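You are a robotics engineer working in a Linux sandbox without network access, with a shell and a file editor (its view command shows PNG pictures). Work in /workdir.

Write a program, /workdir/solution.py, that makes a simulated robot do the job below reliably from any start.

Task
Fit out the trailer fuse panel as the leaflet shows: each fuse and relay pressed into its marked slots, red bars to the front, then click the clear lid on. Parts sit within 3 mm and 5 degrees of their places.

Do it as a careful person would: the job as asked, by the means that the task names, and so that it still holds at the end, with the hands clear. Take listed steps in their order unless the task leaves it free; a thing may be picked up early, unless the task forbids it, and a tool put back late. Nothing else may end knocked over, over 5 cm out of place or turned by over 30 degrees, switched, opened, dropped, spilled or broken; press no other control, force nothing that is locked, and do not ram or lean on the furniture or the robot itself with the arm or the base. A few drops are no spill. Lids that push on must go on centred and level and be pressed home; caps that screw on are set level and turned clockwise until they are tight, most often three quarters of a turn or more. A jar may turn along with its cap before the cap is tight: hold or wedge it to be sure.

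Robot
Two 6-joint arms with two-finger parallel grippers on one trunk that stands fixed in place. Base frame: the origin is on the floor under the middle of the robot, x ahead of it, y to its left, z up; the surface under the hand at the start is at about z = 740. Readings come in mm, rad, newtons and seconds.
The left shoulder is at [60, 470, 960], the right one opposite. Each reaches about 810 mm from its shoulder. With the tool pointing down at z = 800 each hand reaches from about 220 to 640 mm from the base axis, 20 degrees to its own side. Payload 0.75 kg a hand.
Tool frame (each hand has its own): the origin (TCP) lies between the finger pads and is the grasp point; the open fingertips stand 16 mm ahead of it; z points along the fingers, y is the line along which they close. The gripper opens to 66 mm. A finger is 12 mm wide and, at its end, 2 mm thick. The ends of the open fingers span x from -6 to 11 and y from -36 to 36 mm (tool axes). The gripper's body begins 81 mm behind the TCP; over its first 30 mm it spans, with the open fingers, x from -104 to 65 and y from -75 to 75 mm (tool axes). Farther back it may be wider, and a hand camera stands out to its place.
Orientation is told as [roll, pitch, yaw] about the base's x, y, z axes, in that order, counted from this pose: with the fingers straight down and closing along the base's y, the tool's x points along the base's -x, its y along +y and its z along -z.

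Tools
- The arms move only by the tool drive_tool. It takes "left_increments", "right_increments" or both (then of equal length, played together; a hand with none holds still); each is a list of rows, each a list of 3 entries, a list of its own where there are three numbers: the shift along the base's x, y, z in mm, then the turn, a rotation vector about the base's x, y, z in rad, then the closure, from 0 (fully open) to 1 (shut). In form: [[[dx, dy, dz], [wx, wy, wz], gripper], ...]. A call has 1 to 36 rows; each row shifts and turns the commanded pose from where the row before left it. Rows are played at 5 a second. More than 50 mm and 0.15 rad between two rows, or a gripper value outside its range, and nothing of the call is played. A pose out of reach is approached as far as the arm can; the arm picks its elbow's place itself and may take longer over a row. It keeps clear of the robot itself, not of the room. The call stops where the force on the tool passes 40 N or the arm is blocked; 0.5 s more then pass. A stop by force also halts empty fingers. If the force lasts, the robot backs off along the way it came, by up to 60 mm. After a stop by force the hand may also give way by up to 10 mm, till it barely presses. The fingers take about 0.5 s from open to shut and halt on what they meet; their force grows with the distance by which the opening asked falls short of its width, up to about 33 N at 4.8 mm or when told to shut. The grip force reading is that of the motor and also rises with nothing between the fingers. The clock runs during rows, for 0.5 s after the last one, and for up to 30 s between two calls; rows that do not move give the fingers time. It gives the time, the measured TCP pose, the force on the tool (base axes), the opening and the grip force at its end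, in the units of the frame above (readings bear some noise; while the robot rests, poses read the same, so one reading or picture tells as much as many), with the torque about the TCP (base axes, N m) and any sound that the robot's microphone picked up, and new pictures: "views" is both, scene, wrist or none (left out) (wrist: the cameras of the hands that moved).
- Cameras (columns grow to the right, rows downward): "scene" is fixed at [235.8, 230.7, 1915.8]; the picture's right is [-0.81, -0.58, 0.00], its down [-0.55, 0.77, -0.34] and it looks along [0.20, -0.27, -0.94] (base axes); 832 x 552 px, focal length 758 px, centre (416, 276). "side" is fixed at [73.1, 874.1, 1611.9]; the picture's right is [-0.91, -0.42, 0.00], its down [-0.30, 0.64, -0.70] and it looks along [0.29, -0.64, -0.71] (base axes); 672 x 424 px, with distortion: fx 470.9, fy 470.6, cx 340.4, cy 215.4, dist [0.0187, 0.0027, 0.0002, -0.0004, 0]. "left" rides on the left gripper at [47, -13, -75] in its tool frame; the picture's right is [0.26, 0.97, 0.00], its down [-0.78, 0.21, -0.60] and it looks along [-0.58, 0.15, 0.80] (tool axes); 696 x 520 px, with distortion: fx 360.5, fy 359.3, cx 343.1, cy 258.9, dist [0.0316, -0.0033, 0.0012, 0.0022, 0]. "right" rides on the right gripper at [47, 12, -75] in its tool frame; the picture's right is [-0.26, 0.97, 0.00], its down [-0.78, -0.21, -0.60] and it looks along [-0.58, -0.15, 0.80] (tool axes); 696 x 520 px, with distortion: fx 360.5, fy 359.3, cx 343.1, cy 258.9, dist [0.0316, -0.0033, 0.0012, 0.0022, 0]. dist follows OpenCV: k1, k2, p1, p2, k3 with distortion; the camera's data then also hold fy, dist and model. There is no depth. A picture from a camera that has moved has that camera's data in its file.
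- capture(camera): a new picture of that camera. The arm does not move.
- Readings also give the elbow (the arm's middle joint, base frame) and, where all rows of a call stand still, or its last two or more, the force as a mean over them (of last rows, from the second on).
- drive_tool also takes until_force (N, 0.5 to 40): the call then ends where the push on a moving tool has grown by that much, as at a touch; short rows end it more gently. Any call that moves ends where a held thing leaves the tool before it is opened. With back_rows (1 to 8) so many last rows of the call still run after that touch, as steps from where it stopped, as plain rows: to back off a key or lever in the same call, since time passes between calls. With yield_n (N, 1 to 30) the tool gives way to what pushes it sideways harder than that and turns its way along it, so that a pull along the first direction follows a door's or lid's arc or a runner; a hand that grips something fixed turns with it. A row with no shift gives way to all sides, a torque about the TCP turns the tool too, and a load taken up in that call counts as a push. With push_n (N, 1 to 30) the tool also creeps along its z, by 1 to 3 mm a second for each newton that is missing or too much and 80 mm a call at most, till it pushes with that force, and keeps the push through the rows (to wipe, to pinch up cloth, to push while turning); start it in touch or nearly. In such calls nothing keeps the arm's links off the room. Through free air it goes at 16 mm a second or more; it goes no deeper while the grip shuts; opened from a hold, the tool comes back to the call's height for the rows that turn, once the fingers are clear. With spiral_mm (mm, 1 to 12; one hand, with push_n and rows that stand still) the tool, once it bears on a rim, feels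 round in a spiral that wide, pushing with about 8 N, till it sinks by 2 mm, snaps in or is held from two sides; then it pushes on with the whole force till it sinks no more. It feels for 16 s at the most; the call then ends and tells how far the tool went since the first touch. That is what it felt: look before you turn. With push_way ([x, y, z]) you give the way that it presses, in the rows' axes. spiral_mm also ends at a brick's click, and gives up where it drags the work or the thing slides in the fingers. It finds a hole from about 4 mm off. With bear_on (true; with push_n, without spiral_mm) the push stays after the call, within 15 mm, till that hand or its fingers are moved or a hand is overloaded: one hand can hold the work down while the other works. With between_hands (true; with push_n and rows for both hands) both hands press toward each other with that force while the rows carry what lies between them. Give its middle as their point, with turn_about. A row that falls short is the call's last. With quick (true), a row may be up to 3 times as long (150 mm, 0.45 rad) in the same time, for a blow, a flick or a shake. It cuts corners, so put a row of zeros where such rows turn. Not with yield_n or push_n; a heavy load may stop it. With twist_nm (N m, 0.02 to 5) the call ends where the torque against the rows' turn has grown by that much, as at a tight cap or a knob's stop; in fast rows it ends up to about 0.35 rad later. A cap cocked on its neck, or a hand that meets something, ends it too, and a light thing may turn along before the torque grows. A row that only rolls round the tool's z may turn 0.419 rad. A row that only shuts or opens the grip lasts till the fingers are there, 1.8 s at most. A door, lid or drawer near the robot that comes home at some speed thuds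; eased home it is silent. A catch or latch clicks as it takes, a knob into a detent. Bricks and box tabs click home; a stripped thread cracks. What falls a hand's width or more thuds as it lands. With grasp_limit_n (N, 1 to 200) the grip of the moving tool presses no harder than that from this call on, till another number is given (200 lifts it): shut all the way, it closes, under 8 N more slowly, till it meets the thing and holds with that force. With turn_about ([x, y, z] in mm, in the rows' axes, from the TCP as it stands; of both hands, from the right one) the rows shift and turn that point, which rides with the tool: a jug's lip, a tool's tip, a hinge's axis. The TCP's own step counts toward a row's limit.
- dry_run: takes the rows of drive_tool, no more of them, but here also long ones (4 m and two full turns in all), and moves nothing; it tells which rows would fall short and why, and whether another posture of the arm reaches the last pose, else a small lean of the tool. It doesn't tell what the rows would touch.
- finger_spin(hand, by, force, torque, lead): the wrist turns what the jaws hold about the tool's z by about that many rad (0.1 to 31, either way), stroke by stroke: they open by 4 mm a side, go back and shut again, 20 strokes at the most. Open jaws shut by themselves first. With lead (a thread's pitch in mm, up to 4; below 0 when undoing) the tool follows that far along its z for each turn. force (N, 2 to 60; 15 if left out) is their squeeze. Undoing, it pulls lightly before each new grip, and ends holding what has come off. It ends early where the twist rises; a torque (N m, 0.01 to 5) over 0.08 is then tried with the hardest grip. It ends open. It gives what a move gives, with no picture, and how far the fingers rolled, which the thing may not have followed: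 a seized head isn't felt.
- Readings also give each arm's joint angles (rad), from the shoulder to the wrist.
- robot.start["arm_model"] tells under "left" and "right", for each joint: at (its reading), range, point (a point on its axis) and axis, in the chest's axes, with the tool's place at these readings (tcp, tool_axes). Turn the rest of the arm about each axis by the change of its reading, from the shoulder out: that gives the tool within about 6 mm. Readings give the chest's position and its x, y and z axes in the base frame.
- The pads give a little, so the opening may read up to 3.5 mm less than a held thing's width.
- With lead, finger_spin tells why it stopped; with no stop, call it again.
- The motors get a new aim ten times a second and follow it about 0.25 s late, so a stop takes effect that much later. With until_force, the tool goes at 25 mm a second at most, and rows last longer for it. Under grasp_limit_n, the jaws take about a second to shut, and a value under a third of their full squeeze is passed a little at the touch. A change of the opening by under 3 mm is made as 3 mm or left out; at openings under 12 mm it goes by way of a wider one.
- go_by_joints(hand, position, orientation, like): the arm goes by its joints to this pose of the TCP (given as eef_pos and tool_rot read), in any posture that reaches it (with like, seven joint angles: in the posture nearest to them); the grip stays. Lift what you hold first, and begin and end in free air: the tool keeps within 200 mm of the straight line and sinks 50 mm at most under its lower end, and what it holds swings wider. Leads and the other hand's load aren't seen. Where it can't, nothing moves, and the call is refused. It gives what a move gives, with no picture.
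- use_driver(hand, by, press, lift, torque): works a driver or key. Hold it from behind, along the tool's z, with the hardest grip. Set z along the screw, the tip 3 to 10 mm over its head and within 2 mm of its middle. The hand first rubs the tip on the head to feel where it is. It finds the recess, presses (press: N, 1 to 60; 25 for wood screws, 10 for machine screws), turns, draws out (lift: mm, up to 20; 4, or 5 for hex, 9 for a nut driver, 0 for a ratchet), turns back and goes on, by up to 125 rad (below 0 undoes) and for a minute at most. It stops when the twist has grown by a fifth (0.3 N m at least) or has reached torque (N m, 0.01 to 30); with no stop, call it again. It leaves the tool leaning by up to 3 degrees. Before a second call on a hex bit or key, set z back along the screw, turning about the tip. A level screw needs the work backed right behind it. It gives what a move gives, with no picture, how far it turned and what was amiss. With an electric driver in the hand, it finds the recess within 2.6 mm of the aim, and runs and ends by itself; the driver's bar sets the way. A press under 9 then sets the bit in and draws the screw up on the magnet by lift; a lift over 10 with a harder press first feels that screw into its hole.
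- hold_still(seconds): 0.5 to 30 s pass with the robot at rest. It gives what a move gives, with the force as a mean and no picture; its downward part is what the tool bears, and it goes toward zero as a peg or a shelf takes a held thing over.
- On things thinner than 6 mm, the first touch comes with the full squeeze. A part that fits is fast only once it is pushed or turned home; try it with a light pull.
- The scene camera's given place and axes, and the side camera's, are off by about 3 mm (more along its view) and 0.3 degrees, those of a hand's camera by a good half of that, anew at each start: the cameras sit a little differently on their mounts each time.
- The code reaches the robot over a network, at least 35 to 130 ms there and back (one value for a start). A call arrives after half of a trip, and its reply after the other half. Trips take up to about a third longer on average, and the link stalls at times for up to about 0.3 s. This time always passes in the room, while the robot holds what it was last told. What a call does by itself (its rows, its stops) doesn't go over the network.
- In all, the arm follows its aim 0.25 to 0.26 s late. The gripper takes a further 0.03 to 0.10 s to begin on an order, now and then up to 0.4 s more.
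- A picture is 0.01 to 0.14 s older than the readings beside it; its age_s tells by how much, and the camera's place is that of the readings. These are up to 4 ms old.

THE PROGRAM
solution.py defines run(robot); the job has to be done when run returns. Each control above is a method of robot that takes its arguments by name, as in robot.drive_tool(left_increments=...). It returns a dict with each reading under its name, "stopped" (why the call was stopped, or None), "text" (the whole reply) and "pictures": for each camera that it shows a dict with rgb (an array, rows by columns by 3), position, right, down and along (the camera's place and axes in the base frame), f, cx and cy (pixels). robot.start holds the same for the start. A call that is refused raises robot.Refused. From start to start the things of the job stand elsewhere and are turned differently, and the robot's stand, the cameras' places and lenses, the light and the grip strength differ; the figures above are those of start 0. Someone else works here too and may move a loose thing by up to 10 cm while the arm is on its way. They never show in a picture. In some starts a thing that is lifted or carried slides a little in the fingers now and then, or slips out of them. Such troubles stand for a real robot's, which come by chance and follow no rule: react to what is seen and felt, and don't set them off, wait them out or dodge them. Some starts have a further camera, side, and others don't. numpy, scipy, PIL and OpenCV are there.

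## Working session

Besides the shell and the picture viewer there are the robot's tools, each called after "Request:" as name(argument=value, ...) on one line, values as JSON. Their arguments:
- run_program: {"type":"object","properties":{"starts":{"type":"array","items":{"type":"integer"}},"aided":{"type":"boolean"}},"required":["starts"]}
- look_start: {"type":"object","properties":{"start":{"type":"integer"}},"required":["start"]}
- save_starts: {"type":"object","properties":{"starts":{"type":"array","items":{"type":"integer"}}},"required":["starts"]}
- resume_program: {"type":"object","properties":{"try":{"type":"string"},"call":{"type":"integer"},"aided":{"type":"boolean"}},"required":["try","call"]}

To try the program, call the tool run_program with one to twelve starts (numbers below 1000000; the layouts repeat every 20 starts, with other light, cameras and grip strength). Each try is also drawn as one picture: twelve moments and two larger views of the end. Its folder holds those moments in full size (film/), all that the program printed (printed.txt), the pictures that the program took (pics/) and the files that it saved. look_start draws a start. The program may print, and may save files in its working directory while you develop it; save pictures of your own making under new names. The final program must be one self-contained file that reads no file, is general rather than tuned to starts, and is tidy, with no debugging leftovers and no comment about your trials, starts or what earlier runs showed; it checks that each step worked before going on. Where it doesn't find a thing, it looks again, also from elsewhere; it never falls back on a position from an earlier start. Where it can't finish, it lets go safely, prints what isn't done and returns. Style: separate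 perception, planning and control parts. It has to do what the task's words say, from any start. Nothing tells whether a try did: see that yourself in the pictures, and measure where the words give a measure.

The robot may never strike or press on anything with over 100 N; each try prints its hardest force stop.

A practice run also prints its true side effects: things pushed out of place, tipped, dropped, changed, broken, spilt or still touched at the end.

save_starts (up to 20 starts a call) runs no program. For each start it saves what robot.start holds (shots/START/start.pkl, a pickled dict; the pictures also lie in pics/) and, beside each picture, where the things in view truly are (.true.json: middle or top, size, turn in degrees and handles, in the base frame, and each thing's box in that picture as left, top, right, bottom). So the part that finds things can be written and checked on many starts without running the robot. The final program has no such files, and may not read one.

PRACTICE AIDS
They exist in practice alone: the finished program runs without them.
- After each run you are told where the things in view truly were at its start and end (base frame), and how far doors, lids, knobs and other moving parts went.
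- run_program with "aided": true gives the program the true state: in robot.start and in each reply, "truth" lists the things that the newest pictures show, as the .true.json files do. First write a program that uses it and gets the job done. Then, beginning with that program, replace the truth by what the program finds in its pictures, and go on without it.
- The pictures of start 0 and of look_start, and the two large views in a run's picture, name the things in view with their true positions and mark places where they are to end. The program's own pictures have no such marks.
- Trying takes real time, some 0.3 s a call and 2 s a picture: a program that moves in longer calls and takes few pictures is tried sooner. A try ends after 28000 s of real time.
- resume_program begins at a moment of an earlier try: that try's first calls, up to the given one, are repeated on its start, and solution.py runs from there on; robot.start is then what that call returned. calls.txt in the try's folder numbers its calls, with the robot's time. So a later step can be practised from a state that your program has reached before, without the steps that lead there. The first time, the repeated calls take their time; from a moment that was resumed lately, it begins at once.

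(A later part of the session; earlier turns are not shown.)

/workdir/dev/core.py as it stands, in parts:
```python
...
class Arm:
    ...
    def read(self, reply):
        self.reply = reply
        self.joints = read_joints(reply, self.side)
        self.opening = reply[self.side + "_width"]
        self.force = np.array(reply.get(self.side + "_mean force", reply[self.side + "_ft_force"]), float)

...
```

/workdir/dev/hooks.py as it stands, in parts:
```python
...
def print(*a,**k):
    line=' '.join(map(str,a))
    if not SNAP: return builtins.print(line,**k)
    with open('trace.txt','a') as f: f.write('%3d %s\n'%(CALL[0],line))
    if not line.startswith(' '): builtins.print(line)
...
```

```bash
cd /workdir; wc -l runs/042_start117/calls.txt; sed -n 1,260p runs/042_start117/calls.txt | cut -c1-170
```

```text
465 runs/042_start117/calls.txt
1 4.4 s drive_tool
2 8.7 s drive_tool
3 8.7 s capture
4 35.8 s drive_tool
5 36.5 s drive_tool
6 39.5 s drive_tool
7 40.3 s drive_tool
8 43.0 s drive_tool
9 43.8 s drive_tool
10 46.8 s drive_tool
11 47.6 s drive_tool
12 52.8 s drive_tool
13 57.7 s drive_tool
14 58.5 s drive_tool
15 61.8 s drive_tool
16 62.6 s drive_tool
17 67.5 s drive_tool
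18 68.3 s drive_tool
19 73.1 s drive_tool
20 73.9 s drive_tool
21 78.5 s drive_tool
22 78.5 s capture
23 83.1 s drive_tool
24 87.5 s drive_tool
25 89.8 s drive_tool
26 92.2 s drive_tool
27 93.0 s drive_tool
28 95.8 s drive_tool
29 96.5 s drive_tool
30 98.7 s drive_tool
31 100.3 s drive_tool
32 101.1 s drive_tool
33 106.1 s drive_tool
34 108.3 s drive_tool
35 109.1 s drive_tool
36 112.2 s drive_tool
37 113.0 s drive_tool
38 116.0 s drive_tool
39 116.8 s drive_tool
40 118.8 s drive_tool
41 120.2 s drive_tool
42 121.8 s drive_tool
43 123.6 s drive_tool
44 125.2 s drive_tool
45 126.8 s drive_tool
46 128.4 s drive_tool
47 130.8 s drive_tool
48 132.4 s drive_tool
49 133.8 s drive_tool
50 134.7 s drive_tool
51 139.9 s drive_tool
52 139.9 s capture
53 143.8 s drive_tool
54 148.2 s drive_tool
55 150.4 s drive_tool
56 152.8 s drive_tool
57 153.6 s drive_tool
58 156.3 s drive_tool
59 158.7 s drive_tool
60 159.5 s drive_tool
61 161.7 s drive_tool
62 163.3 s drive_tool
63 164.2 s drive_tool
64 167.4 s drive_tool
65 169.7 s drive_tool
66 170.5 s drive_tool
67 173.6 s drive_tool
68 174.4 s drive_tool
69 177.5 s drive_tool
70 178.3 s drive_tool
71 181.3 s drive_tool
72 182.8 s drive_tool
73 183.6 s drive_tool
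74 185.6 s drive_tool
75 187.0 s drive_tool
76 188.7 s drive_tool
77 190.5 s drive_tool
78 192.1 s drive_tool
79 193.7 s drive_tool
80 196.1 s drive_tool
81 197.7 s drive_tool
82 199.1 s drive_tool
83 199.9 s drive_tool
84 205.2 s drive_tool
85 205.2 s capture
86 209.2 s drive_tool
87 213.6 s drive_tool
88 215.8 s drive_tool
89 218.2 s drive_tool
90 219.0 s drive_tool
91 221.7 s drive_tool
92 224.1 s drive_tool
93 224.9 s drive_tool
94 227.1 s drive_tool
95 228.9 s drive_tool
96 229.7 s drive_tool
97 234.7 s drive_tool
98 236.9 s drive_tool
99 237.7 s drive_tool
100 240.7 s drive_tool
101 241.5 s drive_tool
102 244.7 s drive_tool
103 246.1 s drive_tool
104 246.9 s drive_tool
105 248.8 s drive_tool
106 250.4 s drive_tool
107 252.0 s drive_tool
108 253.8 s drive_tool
109 255.6 s drive_tool
110 257.8 s drive_tool
111 259.4 s drive_tool
112 260.9 s drive_tool
113 261.7 s drive_tool
114 268.5 s drive_tool
115 268.6 s capture
116 273.8 s drive_tool
117 278.2 s drive_tool
118 280.4 s drive_tool
119 282.8 s drive_tool
120 283.6 s drive_tool
121 286.2 s drive_tool
122 288.6 s drive_tool
123 289.4 s drive_tool
124 291.5 s drive_tool
125 293.1 s drive_tool
126 293.9 s drive_tool
127 296.8 s drive_tool
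128 299.1 s drive_tool
129 299.8 s drive_tool
130 302.7 s drive_tool
131 303.5 s drive_tool
132 306.3 s drive_tool
133 307.1 s drive_tool
134 309.9 s drive_tool
135 312.4 s drive_tool
136 313.1 s drive_tool
137 315.0 s drive_tool
138 316.6 s drive_tool
139 317.8 s drive_tool
140 319.4 s drive_tool
141 320.8 s drive_tool
142 321.6 s drive_tool
143 328.4 s drive_tool
144 328.4 s capture
145 332.7 s drive_tool
146 336.9 s drive_tool
147 339.1 s drive_tool
148 341.5 s drive_tool
149 342.4 s drive_tool
150 345.0 s drive_tool
151 347.4 s drive_tool
152 349.9 s drive_tool
153 352.3 s drive_tool
154 353.1 s drive_tool
155 355.1 s drive_tool
156 356.7 s drive_tool
157 357.5 s drive_tool
158 360.9 s drive_tool
159 363.2 s drive_tool
160 364.0 s drive_tool
161 366.6 s drive_tool
162 367.4 s drive_tool
163 369.9 s drive_tool
164 370.7 s drive_tool
165 373.2 s drive_tool
166 374.0 s drive_tool
167 376.5 s drive_tool
168 380.9 s drive_tool
169 383.1 s drive_tool
170 384.3 s drive_tool
171 385.5 s drive_tool
172 386.7 s drive_tool
173 387.9 s drive_tool
174 389.1 s drive_tool
175 390.3 s drive_tool
176 391.5 s drive_tool
177 393.1 s drive_tool
178 394.5 s drive_tool
179 400.7 s drive_tool
180 400.8 s capture
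181 407.2 s drive_tool
182 408.0 s drive_tool
183 412.6 s drive_tool
184 413.4 s drive_tool
185 418.2 s drive_tool
186 419.0 s drive_tool
187 424.5 s drive_tool
188 456.1 s drive_tool
189 460.5 s drive_tool
190 462.7 s drive_tool
191 465.1 s drive_tool
192 465.9 s drive_tool
193 468.5 s drive_tool
194 469.3 s drive_tool
195 471.3 s drive_tool
196 472.9 s drive_tool
197 473.7 s drive_tool
198 478.8 s drive_tool
199 481.0 s drive_tool
200 481.8 s drive_tool
201 484.6 s drive_tool
202 485.4 s drive_tool
203 488.3 s drive_tool
204 489.5 s drive_tool
205 491.1 s drive_tool
206 492.5 s drive_tool
207 493.3 s drive_tool
208 501.5 s drive_tool
209 502.3 s drive_tool
210 502.4 s capture
211 534.0 s drive_tool
212 541.6 s drive_tool
213 543.8 s drive_tool
214 546.2 s drive_tool
215 547.0 s drive_tool
216 549.7 s drive_tool
217 550.5 s drive_tool
218 552.6 s drive_tool
219 554.2 s drive_tool
220 555.0 s drive_tool
221 558.6 s drive_tool
222 560.8 s drive_tool
223 561.6 s drive_tool
224 564.4 s drive_tool
225 565.2 s drive_tool
226 568.1 s drive_tool
227 569.3 s drive_tool
228 570.5 s drive_tool
229 572.2 s drive_tool
230 573.6 s drive_tool
231 574.4 s drive_tool
232 582.7 s drive_tool
233 583.5 s drive_tool
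234 583.8 s capture
235 615.4 s drive_tool
236 619.8 s drive_tool
237 622.0 s drive_tool
238 624.4 s drive_tool
239 625.2 s drive_tool
240 628.0 s drive_tool
241 630.4 s drive_tool
242 631.2 s drive_tool
243 634.2 s drive_tool
244 635.0 s drive_tool
245 637.2 s drive_tool
246 638.8 s drive_tool
247 639.6 s drive_tool
248 642.9 s drive_tool
249 645.1 s drive_tool
250 645.9 s drive_tool
251 648.5 s drive_tool
252 649.3 s drive_tool
253 652.1 s drive_tool
254 653.3 s drive_tool
255 654.5 s drive_tool
256 655.7 s drive_tool
257 656.9 s drive_tool
258 658.1 s drive_tool
259 659.3 s drive_tool
260 660.9 s drive_tool
```

```bash
cd /workdir; cat src/f_scene.py
```

```text
# ======================================================================================================================
# Perception: what stands where
# ======================================================================================================================
LEAST_SHARE = 0.55  # of a part's edges that a picture must show


class Trouble(Exception):
    """A step did not work."""


def hunt(view, things, poses, radius, count=1):
    """Searches widely, then closely. Gives the best few (score, pose) that lie apart, the best first."""
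    reach = np.arange(-(radius // 170), radius // 170 + 1) * 170
    rough = [search(view, things, [shift(dx, dy) @ pose for pose in poses], min(radius, 125), 0.22)
             for dx in reach for dy in reach if np.hypot(dx, dy) < radius + 60]
    found = []
    for _, pose in sorted(rough, key=lambda entry: -entry[0])[:2 + 3 * count]:
        for near, turns in ((20, range(-9, 10, 3)), (5, (-2, -1, 0, 1, 2))):
            score, pose = search(view, things, yawed(pose, turns), near, 0.5)
        found.append((score, pose))
    apart = []
    for score, pose in sorted(found, key=lambda entry: -entry[0]):
        if all(length((pose - other)[:2, 3]) > 55 for _, other in apart):
            apart.append((score, pose))
    return apart[:count]


def on_table(shape, width, depth):
    return [(ground(width, depth, TABLE), np.eye(4)), (shape, np.eye(4))]


def find_panel(view):
    """Its pose, or None."""
    facing_robot = shift(450, 0, TABLE_HEIGHT + PANEL_HEIGHT) @ turn(Z, -90 * DEG)
    things = [(ground(230, 160, TABLE), shift(0, 8, -PANEL_HEIGHT)), (PANEL, np.eye(4))]
    score, pose = hunt(view, things, yawed(facing_robot, range(-45, 46, 15)), 340)[0]
    print('   panel score', score)  # dbg
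    return pose if score > 0.5 else None


def find_leaflet(view, panel):
    """Its pose; if it isn't seen, it is taken to stand close behind the panel."""
    behind = panel @ shift(0, 130, -PANEL_HEIGHT)
    things = [(ground(490, 100, TABLE), shift(y=20)), (SHEET, SHEET_POSE)]
    score, pose = hunt(view, things, yawed(behind, range(-30, 31, 6)), 160)[0]
    return pose if score > 0.35 else behind


def find_lid(view, lid, panel):
    """Its likeliest pose on the table, and whether it is clearly seen there."""
    things = on_table(lid.shape, 184, 112)
    top = [(ground(150, 80, SMOKE), shift(z=40.7)), (Shape(lid.shape.solids[2:]), np.eye(4))]

    def merit(score, pose):
        edges = align(view, lid.shape, pose, [3, 3, 1, 0.002, 0.002, 0.02], 3)
        return score + search(view, top, [pose], 5, 0.5)[0] + edges.share

    if lid.offset is not None:
        score, pose = search(view, things, yawed(lid.pose, (-2, 0, 2)), 8, 0.5)
        if merit(score, pose) > 1.55:
            return pose, True
    choices = hunt(view, things, yawed(panel @ shift(z=-PANEL_HEIGHT), range(-90, 90, 15)), 340, 6)
    best, pose = max(((merit(*choice), choice[1]) for choice in choices), key=lambda choice: choice[0])
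    print('   lid merit', best)  # dbg
    return pose, best > 1.5


def colour_at(view, pose, points):
    return np.log(np.median(sample(view.rgb, view.project(place(pose, points))[None])[0], axis=0) + 10)


def sort_out(view, block, parts):
    """Tells which of the parts stands in which pocket of a block. Gives how badly that fits, and their poses in its frame."""
    kind, top = parts[0].kind, parts[0].hull[0].corners.max(axis=0)
    wood = colour_at(view, block, [(x, y, BLOCK_HEIGHT) for x in (-23, 23) for y in range(-80, 81, 10)])
    face = np.array([(x, y, 1) for x in np.linspace(-0.8, 0.8, 9) for y in (-0.4, 0, 0.4)]) * top
    costs, poses = np.zeros((len(parts), len(parts))), {}
    for (i, part), (j, y) in itertools.product(enumerate(parts), enumerate(kind.pockets)):
        pocket = block @ shift(0, y, BLOCK_HEIGHT)
        turns = range(0, 360, 90) if kind is RELAY else (0,)
        score, pose = search(view, [(ground(50, 42, WOOD), np.eye(4)), (part.shape, np.eye(4))], yawed(pocket, turns), 3, 1)
        error = colour_at(view, pose, face) - wood - np.log((part.colour + 10) / (np.array(WOOD) + 10))
        costs[i, j] = length(error - 0.5 * error.mean()) + 1 - score
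        poses[i, j] = shift(0, y, BLOCK_HEIGHT) @ frame((invert(block) @ pose)[:3, :3])
    chosen = list(zip(*linear_sum_assignment(costs)))
    return np.mean([costs[pair] for pair in chosen]), [poses[pair] for pair in chosen]


def find_block(view, panel, parts):
    """The pose of the block that holds all these parts, and their poses in its frame; or None and no poses."""
    colour = np.mean([part.colour for part in parts], axis=0)
    stand_in = Shape([Solid(parts[0].hull[0].corners, colour)], 50)
    things = on_table(BLOCK, 96, 226) + [(stand_in, shift(0, y, BLOCK_HEIGHT)) for y in parts[0].kind.pockets]
    choices = []
    for score, pose in hunt(view, things, yawed(panel @ shift(z=-PANEL_HEIGHT), range(-90, 90, 12)), 400, 3):
        misfit, pockets = sort_out(view, pose, parts)
        choices.append((score - 0.5 * misfit, pose, pockets))
    merit, pose, pockets = max(choices, key=lambda choice: choice[0])
    print('   block merit', merit)  # dbg
    return (pose, pockets) if merit > 0 else (None, [])


def follow_block(view, block, parts):
    """The pose of a block that may have been moved, with these parts still in it."""
    things = on_table(BLOCK, 96, 226) + [(part.shape, part.offset) for part in parts]
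    score, pose = search(view, things, yawed(block.pose, (-4, -2, 0, 2, 4)), 12, 0.5)
    other_score, other_pose = hunt(view, things, yawed(block.pose, range(-84, 85, 12)), 125)[0]
    print('   follow', block.name, round(score, 2), round(other_score, 2), to_vector(invert(block.pose) @ other_pose) * D6)  # dbg
    return other_pose if other_score > score + 0.05 else pose


def traces(before, after, part):
    """Pixels, round where a part was lost, at which something of its colour has appeared; the clearest first."""
    old, new = (cv2.blur(view.rgb, (3, 3)) for view in (before, after))
    change = np.log((new + 20) / (old + 20))
    change = np.linalg.norm(change - np.median(change, axis=(0, 1)), axis=2)
    own, table, wood = (likeness(new, colour) for colour in (part.colour, TABLE, WOOD))
    clarity = cv2.GaussianBlur(np.clip(change / 0.2 - 0.4, 0, 1) * own ** 2 / (own + table + wood + 1e-6), (0, 0), 6)
    below = np.r_[part.pose[:2, 3], TABLE_HEIGHT]
    distance = np.linalg.norm(np.indices(after.size).T - after.project(below), axis=2) / after.scale_at(below)
    clarity *= np.exp(-(distance / 330) ** 4)
    pixels = []
    while len(pixels) < 3 and clarity.max() > 0.03:
        pixels.append(cv2.minMaxLoc(clarity)[3])
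        cv2.circle(clarity, pixels[-1], 22, 0, -1)
    return pixels


def shows_red_bar(view, relay):
    """Whether a relay's top is redder at the bar than along its other three sides."""
    bar = relay.shape.solids[-1].marks[0][0].mean(axis=0) + np.outer((-5, 0, 5), X)
    colours = [colour_at(view, pose, bar) for pose in yawed(relay.pose, range(0, 360, 90))]
    redness = [red - max(green, blue) for red, green, blue in colours]
    return redness[0] > max(redness[1:]) + 0.2


def room_in(area):
    """For each cell of the table's map, the distance to the nearest one outside an area."""
    return 5 * cv2.distanceTransform(area.astype(np.uint8), cv2.DIST_L2, 5)


class Scene:
    """What the robot knows of the things on the table."""

    def __init__(self, calibration):
        self.calibration = calibration
        self.parts = make_parts()
        self.lid = self.parts[-1]
        self.panel = Thing("the panel", PANEL, PANEL_HULL, calibration)
        self.leaflet = Thing("the leaflet", None, LEAFLET_HULL)
        self.blocks = {RELAY: Thing("the relay block", BLOCK, BLOCK.solids), FUSE: Thing("the fuse block", BLOCK, BLOCK.solids)}
        self.overview = None  # the scene camera's latest view
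        self.orderly_view = None  # its latest with no part lost
        self.anchor = None  # the panel's pose as that camera has it
        self.random = np.random.default_rng(0)

    def things(self, without=None):
        everything = [self.panel, self.leaflet, *self.blocks.values(), *self.parts]
        return [thing for thing in everything if thing.offset is not None and thing is not without]

    def missing(self):
        return [thing for thing in (self.panel, *self.blocks.values(), self.lid) if thing.offset is None]

    def screens(self, without=None):
        """The (shape, pose) pairs that may hide something from a hand's camera."""
        return [(thing.shape, thing.pose) for thing in self.things(without) if thing is not self.leaflet]

    def survey(self, picture):
        """Brings the things' places up to date from the scene camera's picture."""
        view = self.overview = View(picture)
        if not any(part.lost for part in self.parts):
            self.orderly_view = view
        if self.panel.offset is None:
            self.find_missing(view)
            self.anchor = self.calibration.first_panel
            return
        if self.anchor is not None:
            view.pose = self.panel.pose @ invert(self.anchor) @ view.pose
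        self.leaflet.offset = find_leaflet(view, self.panel.pose)
        for block in self.blocks.values():
            if block.offset is not None:
                block.offset = follow_block(view, block, [part for part in self.parts if part.carrier is block])
        if self.lid.offset is not None and self.lid.carrier is None and not self.lid.lost:
            self.follow_lid(view)
        self.find_missing(view)

    def follow_lid(self, view):
        pose, seen = find_lid(view, self.lid, self.panel.pose)
        if seen:
            self.lid.offset = pose

    def find_missing(self, view):
        """Looks in a wide view for what has not been found yet."""
        if self.panel.offset is None:
            self.calibration.first_panel = find_panel(view)
            if self.calibration.first_panel is None:
                return
            self.panel.offset = np.eye(4)
            self.leaflet.offset = find_leaflet(view, self.panel.pose)
        for kind, block in self.blocks.items():
            if block.offset is None:
                parts = [part for part in self.parts if part.kind is kind]
                block.offset, pockets = find_block(view, self.panel.pose, parts)
                for part, pocket in zip(parts, pockets):
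                    part.carrier, part.offset = block, pocket
        if self.lid.offset is None:
            self.follow_lid(view)

    def hiding_places(self, part):
        """Clouds of poses among which to seek a lost part, the likeliest first."""
        view, middle, count = self.overview, part.shape.middle, 24000
        if part.kind is LID:
            likeliest, seen = find_lid(view, part, self.panel.pose)
            for pose in (likeliest, part.pose) if seen else (part.pose, likeliest):
                level = shift(*pose[:2, 3], TABLE_HEIGHT + 18) @ turn(Z, np.arctan2(pose[1, 0], pose[0, 0]))
                yield scattered(np.repeat([level], count, axis=0), middle, (22, 22, 12), (0.15, 0.15, 0.2), self.random)
            return
        attitudes = [turn(Z, yaw * DEG) @ attitude @ shift(z=-12)
                     for yaw in range(0, 360, 5) for attitude in (np.eye(4), turn(X, np.pi), *ON_A_SIDE)]
        for pixel in [*traces(self.orderly_view, view, part), view.project(place(part.pose, middle))]:
            poses = self.random.choice(attitudes, count)
            poses[:, :3, 3] += np.linspace(*(view.on_level(pixel, TABLE_HEIGHT + height) for height in (2, 55)), count)
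            yield scattered(poses, middle, 5, self.random.choice([0.03, 0.03, 0.3], (count, 1)), self.random)

    def recognise(self, views, part, poses):
        """Seeks a lost part near these poses, in views from several sides: flat on each of its faces, or leaning anyhow."""
        appraisers = [Appraiser(view, part.shape, poses[:, :3, 3].mean(axis=0)) for view in (*views, self.overview)]
        coarseness, ups = (2, (Z,)) if part.kind is LID else (1, (X, -X, Y, -Y, Z, -Z))
        choices = []
        for up in (*ups, np.zeros(3)):
            score, pose = narrow_down(appraisers, poses, coarseness, up, self.random)
            spread = np.repeat([1.2 * coarseness, 0.04], 3)
            choices.append((score, np.mean([align(view, part.shape, pose, spread, 5).share for view in views]), pose))
        score, share, pose = max(choices, key=lambda choice: choice[0] + 2 * choice[1])
        print('   recognise', round(score, 2), round(share, 2), pose[:3, 3], round(tilt_of(pose) / DEG))  # dbg
        for view in views: snap(view, [(part.shape, pose)], 'seek%d' % views.index(view))  # dbg
        taken = part.kind is not LID and any(length(place(other.pose, other.shape.middle) - place(pose, part.shape.middle)) < 10
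                                             for other in self.parts if other.kind is part.kind and other is not part)
        if score > 0.35 and share > LEAST_SHARE and not taken:
            on_panel = PANEL_HULL[-1].distance(place(invert(self.panel.pose), pose[:3, 3])) < 3
            part.rest_on(self.panel if on_panel else None, pose)
            part.lost = False

    def table_map(self):
        """A grid of points on the table round the panel, and whether the scene camera sees bare table at each."""
        steps = np.arange(-600, 601, 5)
        x, y = np.meshgrid(*(steps + centre for centre in self.panel.pose[:2, 3]))
        grid = np.dstack([x, y, np.full(x.shape, TABLE_HEIGHT)])
        pixels = self.overview.project(grid)
        tones = np.log(sample(cv2.blur(self.overview.rgb, (3, 3)), pixels) + 10)
        beside_panel = tones[np.abs(np.abs(steps) - 230) < 120][:, np.abs(steps) < 60]
        change = tones - np.median(beside_panel, axis=(0, 1))
        brightness = change.mean(axis=2)
        bare = (np.linalg.norm(change - brightness[..., None], axis=2) < 0.09) & (brightness > -0.45)
        return grid, bare & ((pixels > 0) & (pixels < self.overview.size)).all(axis=2)

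    def hidden_by(self, things, points):
        """Whether each point on the table is under or behind one of the things, as the scene camera sees it."""
        return np.any([solid.hides(place(invert(thing.pose), points - Z), place(invert(thing.pose), self.overview.pose[:3, 3]))
                       for thing in things for solid in thing.hull], axis=0)

    def bare_spots(self, radius, part):
        """Spots with that much bare table round them once the part is lifted."""
        grid, bare = self.table_map()
        if part.carrier is None:
            bare |= room_in(~self.hidden_by([part], grid.reshape(-1, 3)).reshape(bare.shape)) < 12
        return grid[::2, ::2][room_in(bare)[::2, ::2] > radius]

    def doubtful_spots(self):
        """Spots near which the scene camera shows neither bare table nor a thing of the job."""
        grid, known = self.table_map()
        known |= grid[..., 0] < np.percentile(grid[known][:, 0], 1) + 10
        known[~known] = self.hidden_by(self.things(), grid[~known])
        return grid[::2, ::2][room_in(room_in(~known) < 6)[::2, ::2] < 18]

    def see_panel(self, arm, view):
        before = self.panel.pose  # dbg
        match = self.calibration.observe(arm.side, arm.joints, view, self.screens(self.panel))
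        print('   panel', match and (round(match.share, 2), match.count, to_vector(invert(before) @ match.pose) * D6))  # dbg
        snap(view, [(PANEL, self.panel.pose)], 'panel')  # dbg
        return match is not None

    def locate(self, view, part, doubt):
        """Measures where a resting part is in a hand's view; doubt is how far off its known place may well be."""
        guess, size = part.pose, length(part.hull[0].corners[0, :2])
        tilt = 0.008 if tilt_of(guess) < 2 * DEG else 0.03
        spread = [doubt, doubt, 0.8 if part.carrier is not None else 1.5, tilt, tilt, 0.015 + 0.1 * doubt / size]
        screens = [screen for screen in self.screens(part) if doubt < 3 or screen[0] is BLOCK]
        match = find(view, part.shape, guess, spread, screens, guess[:3, :3])
        print('   locate', round(match.share, 2), match.count, round(match.end_share, 2), to_vector(invert(guess) @ match.pose) * D6)  # dbg
        snap(view, [(part.shape, match.pose)], 'locate', guess)  # dbg
        if match.share < LEAST_SHARE or (part.kind is LID and doubt > 3 and match.end_share < 0.48):
            raise Trouble(f"{part.name} is not where it was")
        if part.carrier in self.blocks.values():
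            part.carrier.offset = shift(*(match.pose - guess)[:2, 3]) @ part.carrier.pose
        part.rest_on(part.carrier, match.pose)

    def identify(self, view, part):
        """Locates a part before it is taken, and makes sure that it is the right one, the right way round."""
        guess = part.pose
        self.locate(view, part, 7)
        if part.carrier in self.blocks.values() and length((part.pose - guess)[:2, 3]) > 7 + 3 * len(part.failed_grasps):
            raise Trouble(f"{part.carrier.name} has been moved")
        if part.kind is RELAY and tilt_of(part.pose) < 20 * DEG and not shows_red_bar(view, part):
            raise Trouble(f"the red bar of {part.name} is not where it was")

    def measure_hold(self, view, part, as_taken):
        """Measures how a part sits in the hand, and gives how far it has sunk.

        as_taken is its first pose in the camera's frame. It can move only in the plane of the pads, and mostly up or down.
        """
        guess = view.pose @ as_taken
        across = unit(np.cross(part.carrier.pose[:3, 1], Z))
        axes = np.array([across, np.cross(Z, across), Z]) @ guess[:3, :3]
        for pitch, allowance in ((0.02, 0), (0.1, 0.1)):
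            match = find(view, part.shape, guess, [2.5, 1.5, 6, 0.007, pitch, 0.007], self.screens(part), axes)
            print('   hold', round(match.share, 2), match.count, to_vector(invert(guess) @ match.pose) * D6)  # dbg
            snap(view, [(part.shape, match.pose)], 'hold', guess)  # dbg
            if match.share >= LEAST_SHARE - allowance:
                part.rest_on(part.carrier, match.pose)
                return guess[2, 3] - match.pose[2, 3]
        raise Trouble(f"{part.name} has moved in the fingers")
```

```bash
cd /workdir; ls runs/042_start117/pics | grep -v json | tr '\n' ' '; echo; ls runs/042_start117/film; ls dev
```

```text
000_left.png 000_right.png 000_scene.png 000_side.png 004_scene.png 007_left.png 009_left.png 012_left.png 014_left.png 018_right.png 021_right.png 024_right.png 027_right.png 030_scene.png 036_right.png 039_right.png 043_right.png 047_right.png 050_right.png 052_right.png 066_right.png 069_scene.png 075_right.png 079_right.png 082_right.png 086_right.png 088_right.png 091_right.png 094_right.png 106_right.png 108_scene.png 114_right.png 117_right.png 120_right.png 124_right.png 126_right.png 130_right.png 140_right.png 142_scene.png 148_left.png 151_left.png 154_left.png 158_left.png 160_left.png 162_left.png 165_left.png 172_left.png 174_scene.png 179_right.png 185_right.png 188_right.png 191_right.png 194_right.png 196_right.png 198_right.png 213_scene.png 215_left.png 217_left.png 219_left.png 227_left.png 229_left.png 232_left.png 236_left.png 238_left.png 243_left.png 246_scene.png 252_left.png 254_left.png 257_left.png 260_left.png 263_left.png 269_left.png 272_scene.png 278_left.png 281_left.png 283_left.png 286_left.png 289_left.png 292_left.png 302_left.png 304_scene.png 310_right.png 312_right.png 315_right.png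 318_right.png 320_right.png 322_right.png 332_right.png 334_scene.png 339_left.png 342_left.png 345_left.png 348_left.png 350_left.png 352_left.png 359_left.png 361_scene.png 366_right.png 369_right.png 372_right.png 375_right.png 377_right.png 379_right.png 382_right.png 391_right.png 393_scene.png 398_left.png 402_left.png 405_left.png 408_left.png 410_left.png 412_left.png 420_left.png 422_scene.png 427_right.png 429_right.png 432_right.png 435_right.png 437_right.png 439_right.png 448_right.png 451_scene.png 456_left.png 459_left.png 462_left.png 465_left.png 467_left.png 470_left.png 479_left.png 482_scene.png 487_right.png 489_right.png 492_right.png 495_right.png 497_right.png 499_right.png 501_right.png 511_right.png 
00_0s.png
01_73s.png
02_106s.png
03_156s.png
04_245s.png
05_367s.png
06_502s.png
07_668s.png
08_800s.png
09_917s.png
10_978s.png
11_1095s.png
M005.npy
__pycache__
build.py
cal.pkl
cam.py
core.py
dbg.py
e25.py
exp.py
exp022.py
final_a.py
hooks.py
judge.py
kin.py
m.py
mont.py
o5.pkl
panels.pkl
rv.py
sc.py
scenes
shapefit.py
src_031
src_033
src_035
src_042
t1.py
t10.py
t11.py
t12.py
t13.py
t14.py
t15.py
t16.py
t17.py
t18.py
t19.py
t2.py
t20.py
t21.py
t22.py
t23.py
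t24.py
t25.py
t26.py
t27.py
t28.py
t29.py
t3.py
t30.py
t31.py
t32.py
t33.py
t34.py
t35.py
t36.py
t37.py
t38.py
t39.py
t4.py
t40.py
t41.py
t42.py
t43.py
t44.py
t44d.py
t45.py
t46.py
t47.py
t48.py
t5.py
t50.py
t51.py
t52.py
t53.py
t54.py
t6.py
t60.py
t61.py
t62.py
t63.py
t64.py
t65.py
t66.py
t67.pkl
t67.py
t68.py
t7.py
t70.pkl
t70.py
t71.pkl
t71.py
t72.py
t73.py
t74.py
t75.py
t76.py
t77.out
t77.pkl
t77.py
t78.out
t78.py
t79.py
t8.py
t80.py
t81.py
t82.py
t83.py
t84.py
t85.py
t9.py
trk.py
x.py
x1.py
x_body.py
x_drop.py
x_res.py
x_slip.py
x_states.py
```

```bash
cd /workdir; cat dev/mont.py; cat dev/hooks.py | head -80; cat dev/build.py; python3 - <<'E'
import json,glob
for f in sorted(glob.glob('runs/042_start117/pics/*.json'))[:3]:
    print(f, open(f).read()[:600])
E
```

```text
import pickle, numpy as np, cv2, json
for k in range(5):
    ims=[]
    for s in range(4*k,4*k+4):
        d=pickle.load(open(f'shots/{s}/start.pkl','rb'))
        im=d['pictures']['scene']['rgb'][:,:,::-1].copy()
        im=cv2.resize(im,(832,552)) if im.shape[:2]!=(552,832) else im
        cv2.putText(im,str(s),(10,30),0,1,(0,255,255),2)
        ims.append(im)
    cv2.imwrite(f'view/m{k}.png',np.vstack([np.hstack(ims[:2]),np.hstack(ims[2:])]))
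for s in range(20):
    d=pickle.load(open(f'shots/{s}/start.pkl','rb'))
    p=d['pictures']['scene']
    print(s,list(d['pictures']),p['rgb'].shape,p['position'],p['along'],p['f'],p.get('dist'),d['left_eef_pos'],d['right_eef_pos'],d['chest position'], d['arm_model']['left']['point'][1])
    t=json.load(open(f'shots/{s}/pics/000_scene.true.json'))
    for th in t['things']:
        print('    ',th['name'],th['centre'],th['size'],th['yaw'],th['foot_top_z'])

import pickle, builtins, time, traceback
np.set_printoptions(suppress=True,linewidth=200,precision=1)
D6=np.array([1,1,1,1/DEG,1/DEG,1/DEG])
SNAP=False; LOG=[]; OUT=[]; CALL=[0]
def print(*a,**k):
    line=' '.join(map(str,a))
    if not SNAP: return builtins.print(line,**k)
    with open('trace.txt','a') as f: f.write('%3d %s\n'%(CALL[0],line))
    if not line.startswith(' '): builtins.print(line)
def draw(v,items,s=2.,crop=None,gam=.7,text='',pad=25):
    im=((v.rgb[:,:,::-1]/255.)**gam*255); im[v.free==0]*=np.array([1,.8,.8]); im=im.astype(np.uint8); pts=[]
    for shape,pose in items:
        e=edge_evidence(v,shape,pose,2,())
        if e is None: continue
        _,pos,w,px=e; good=((np.abs(pos)<.9)&(w>.12)).any(1); pts.append((px,good))
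    if crop=='auto' and pts:
        P=np.vstack([p for p,_ in pts]); c=(P.min(0)+P.max(0))/2; r=max(np.ptp(P,axis=0))/2+pad; o=c-r; s=s/(2*r); size=(int(round(2*r*s)),)*2
    else:
        if crop=='auto': s=s/im.shape[1]
        o=np.zeros(2); size=(int(im.shape[1]*s),int(im.shape[0]*s))
    im=cv2.warpAffine(im,np.array([[s,0,-o[0]*s],[0,s,-o[1]*s]]),size,flags=cv2.INTER_CUBIC)
    for px,good in pts:
        for p,g in zip(px,good): cv2.circle(im,tuple(np.round((p-o)*s*16).astype(int).tolist()),int(16*max(.7,min(1.6,s*.5))),(0,255,0) if g else (255,0,255),-1,cv2.LINE_AA,4)
    cv2.putText(im,text,(4,16),0,.55,(0,0,0),3); cv2.putText(im,text,(4,16),0,.55,(0,255,255),1)
    return im
def snap(v,items,name,guess=None):
    if not SNAP: return
    cv2.imwrite('v%03d_%s.jpg'%(CALL[0],name),draw(v,items,480,'auto',pad=50),[cv2.IMWRITE_JPEG_QUALITY,92])
    LOG.append(('view',CALL[0],name,v.pose.copy(),[o for _,o in v.riders],[p.copy() for _,p in items],guess))
class Rec:
    def __init__(s,robot): s.r=robot; s.start=robot.start; s.Refused=robot.Refused
    def __getattr__(s,name):
        def call(**kw):
            r=getattr(s.r,name)(**kw); CALL[0]+=1; LOG.append((name,CALL[0],kw,{k:v for k,v in r.items() if k!='pictures'}))
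            extra=[l[:150] for l in r['text'].split('\n') if any(w in l.lower() for w in ('sound','click','thud','heard','slip','short','stopp'))]
            if r.get('stopped') or extra: print('   !!',name,r.get('stopped'),extra)
            return r
        return call
if 'run' in globals():
    _run=run
    def run(robot):
        t0=time.process_time()
        try: _run(Rec(robot))
        finally:
            pickle.dump(LOG,open('log.pkl','wb')); print('   cpu %.0f s'%(time.process_time()-t0))
DEBUG=False

class _P(pickle.Pickler):
    def persistent_id(s,o):
        if isinstance(o,Rec): return 'robot'
        if isinstance(o,type) and globals().get(o.__name__) is o: return o.__name__
        for n in ('RELAY','FUSE','LID','BLOCK','PANEL'):
            if o is globals()[n]: return n
    def reducer_override(s,o):
        if isinstance(o,View):
            return View,(dict(rgb=o.rgb.astype(np.uint8),f=o.focal[0],fy=o.focal[1],cx=o.centre[0],cy=o.centre[1],dist=o.lens),o.pose),dict(free=o.free,riders=o.riders)
        return NotImplemented
def dump(obj,name):
    import gzip
    try:
        for a in getattr(obj,'arms',{}).values(): a.reply={k:v for k,v in a.reply.items() if k!='pictures'}
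        with gzip.open(name,'wb',1) as f: _P(f).dump(obj)
    except Exception as e: print('   dump failed',repr(e))
def restore(path,robot=None):
    import gzip
    class U(pickle.Unpickler):
        def persistent_load(s,n): return robot if n=='robot' else globals()[n]
    return U(gzip.open(path)).load()
def yaw_of(pose): return np.arctan2(pose[1,0],pose[0,0])
if 'Job' in globals():
    _persist=Job.persist
    def _pers(s,step,*a):
        def wrapped(*a):
            try: return step(*a)
            except Trouble:
                if SNAP: dump(s,'state%03d.pkl'%CALL[0])
                raise
        return _persist(s,wrapped,*a)
    Job.persist=_pers
"""build.py -> dev/core.py ; build.py dev -> also solution.py with hooks ; build.py final -> tidy solution.py"""
import glob,sys
src=''.join(open(f).read() for f in sorted(glob.glob('/workdir/src/*.py'))).rstrip()+'\n'
hooks=open('/workdir/dev/hooks.py').read()
open('/workdir/dev/core.py','w').write(src+hooks)
if 'dev' in sys.argv: open('/workdir/solution.py','w').write(src+hooks+'\nSNAP=True\n'+''.join(open(f).read() for f in sys.argv[2:]))
if 'final' in sys.argv: open('/workdir/solution.py','w').write(''.join(l for l in src.splitlines(True) if not l.rstrip().endswith('# dbg')))
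runs/042_start117/pics/000_left.json {"position": [239.4, 36.1, 1112.7], "right": [-0.2539, 0.9669, 0.0225], "down": [0.7828, 0.1918, 0.592], "along": [0.5681, 0.1679, -0.8056], "f": 360.5, "cx": 343.1, "cy": 258.9, "fy": 359.3, "dist": [0.0316, -0.0033, 0.0012, 0.0022, 0], "model": "radial", "age_s": 0.108}
runs/042_start117/pics/000_right.json {"position": [313.9, -196.4, 1053.9], "right": [0.2514, 0.9677, -0.0174], "down": [0.7863, -0.1938, 0.5866], "along": [0.5643, -0.1611, -0.8097], "f": 360.5, "cx": 343.1, "cy": 258.9, "fy": 359.3, "dist": [0.0316, -0.0033, 0.0012, 0.0022, 0], "model": "radial", "age_s": 0.111}
runs/042_start117/pics/000_scene.json {"position": [203.8, -324.7, 1704.2], "right": [0.7007, -0.7134, 0.0], "down": [-0.6782, -0.6661, -0.3102], "along": [0.2213, 0.2174, -0.9507], "f": 529.2, "cx": 416.0, "cy": 276.0, "age_s": 0.139}
```

```bash
cd /workdir; cat > dev/pm.py <<'E'
import sys,cv2,numpy as np
run=sys.argv[1]; names=sys.argv[2:]
ims=[]
for n in names:
    im=cv2.imread(f'runs/{run}/pics/{n}.png'); im=((im/255.)**.75*255).astype(np.uint8)
    im=cv2.resize(im,(640,478)); cv2.putText(im,n,(8,24),0,.8,(0,255,255),2); ims.append(im)
while len(ims)%3: ims.append(np.zeros_like(ims[0]))
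cv2.imwrite('view/pm.png',np.vstack([np.hstack(ims[i:i+3]) for i in range(0,len(ims),3)]))
E
python3 dev/pm.py 042_start117 179_right 185_right 188_right 191_right 194_right 196_right 198_right 213_scene 215_left
```

```text
(no output)
```

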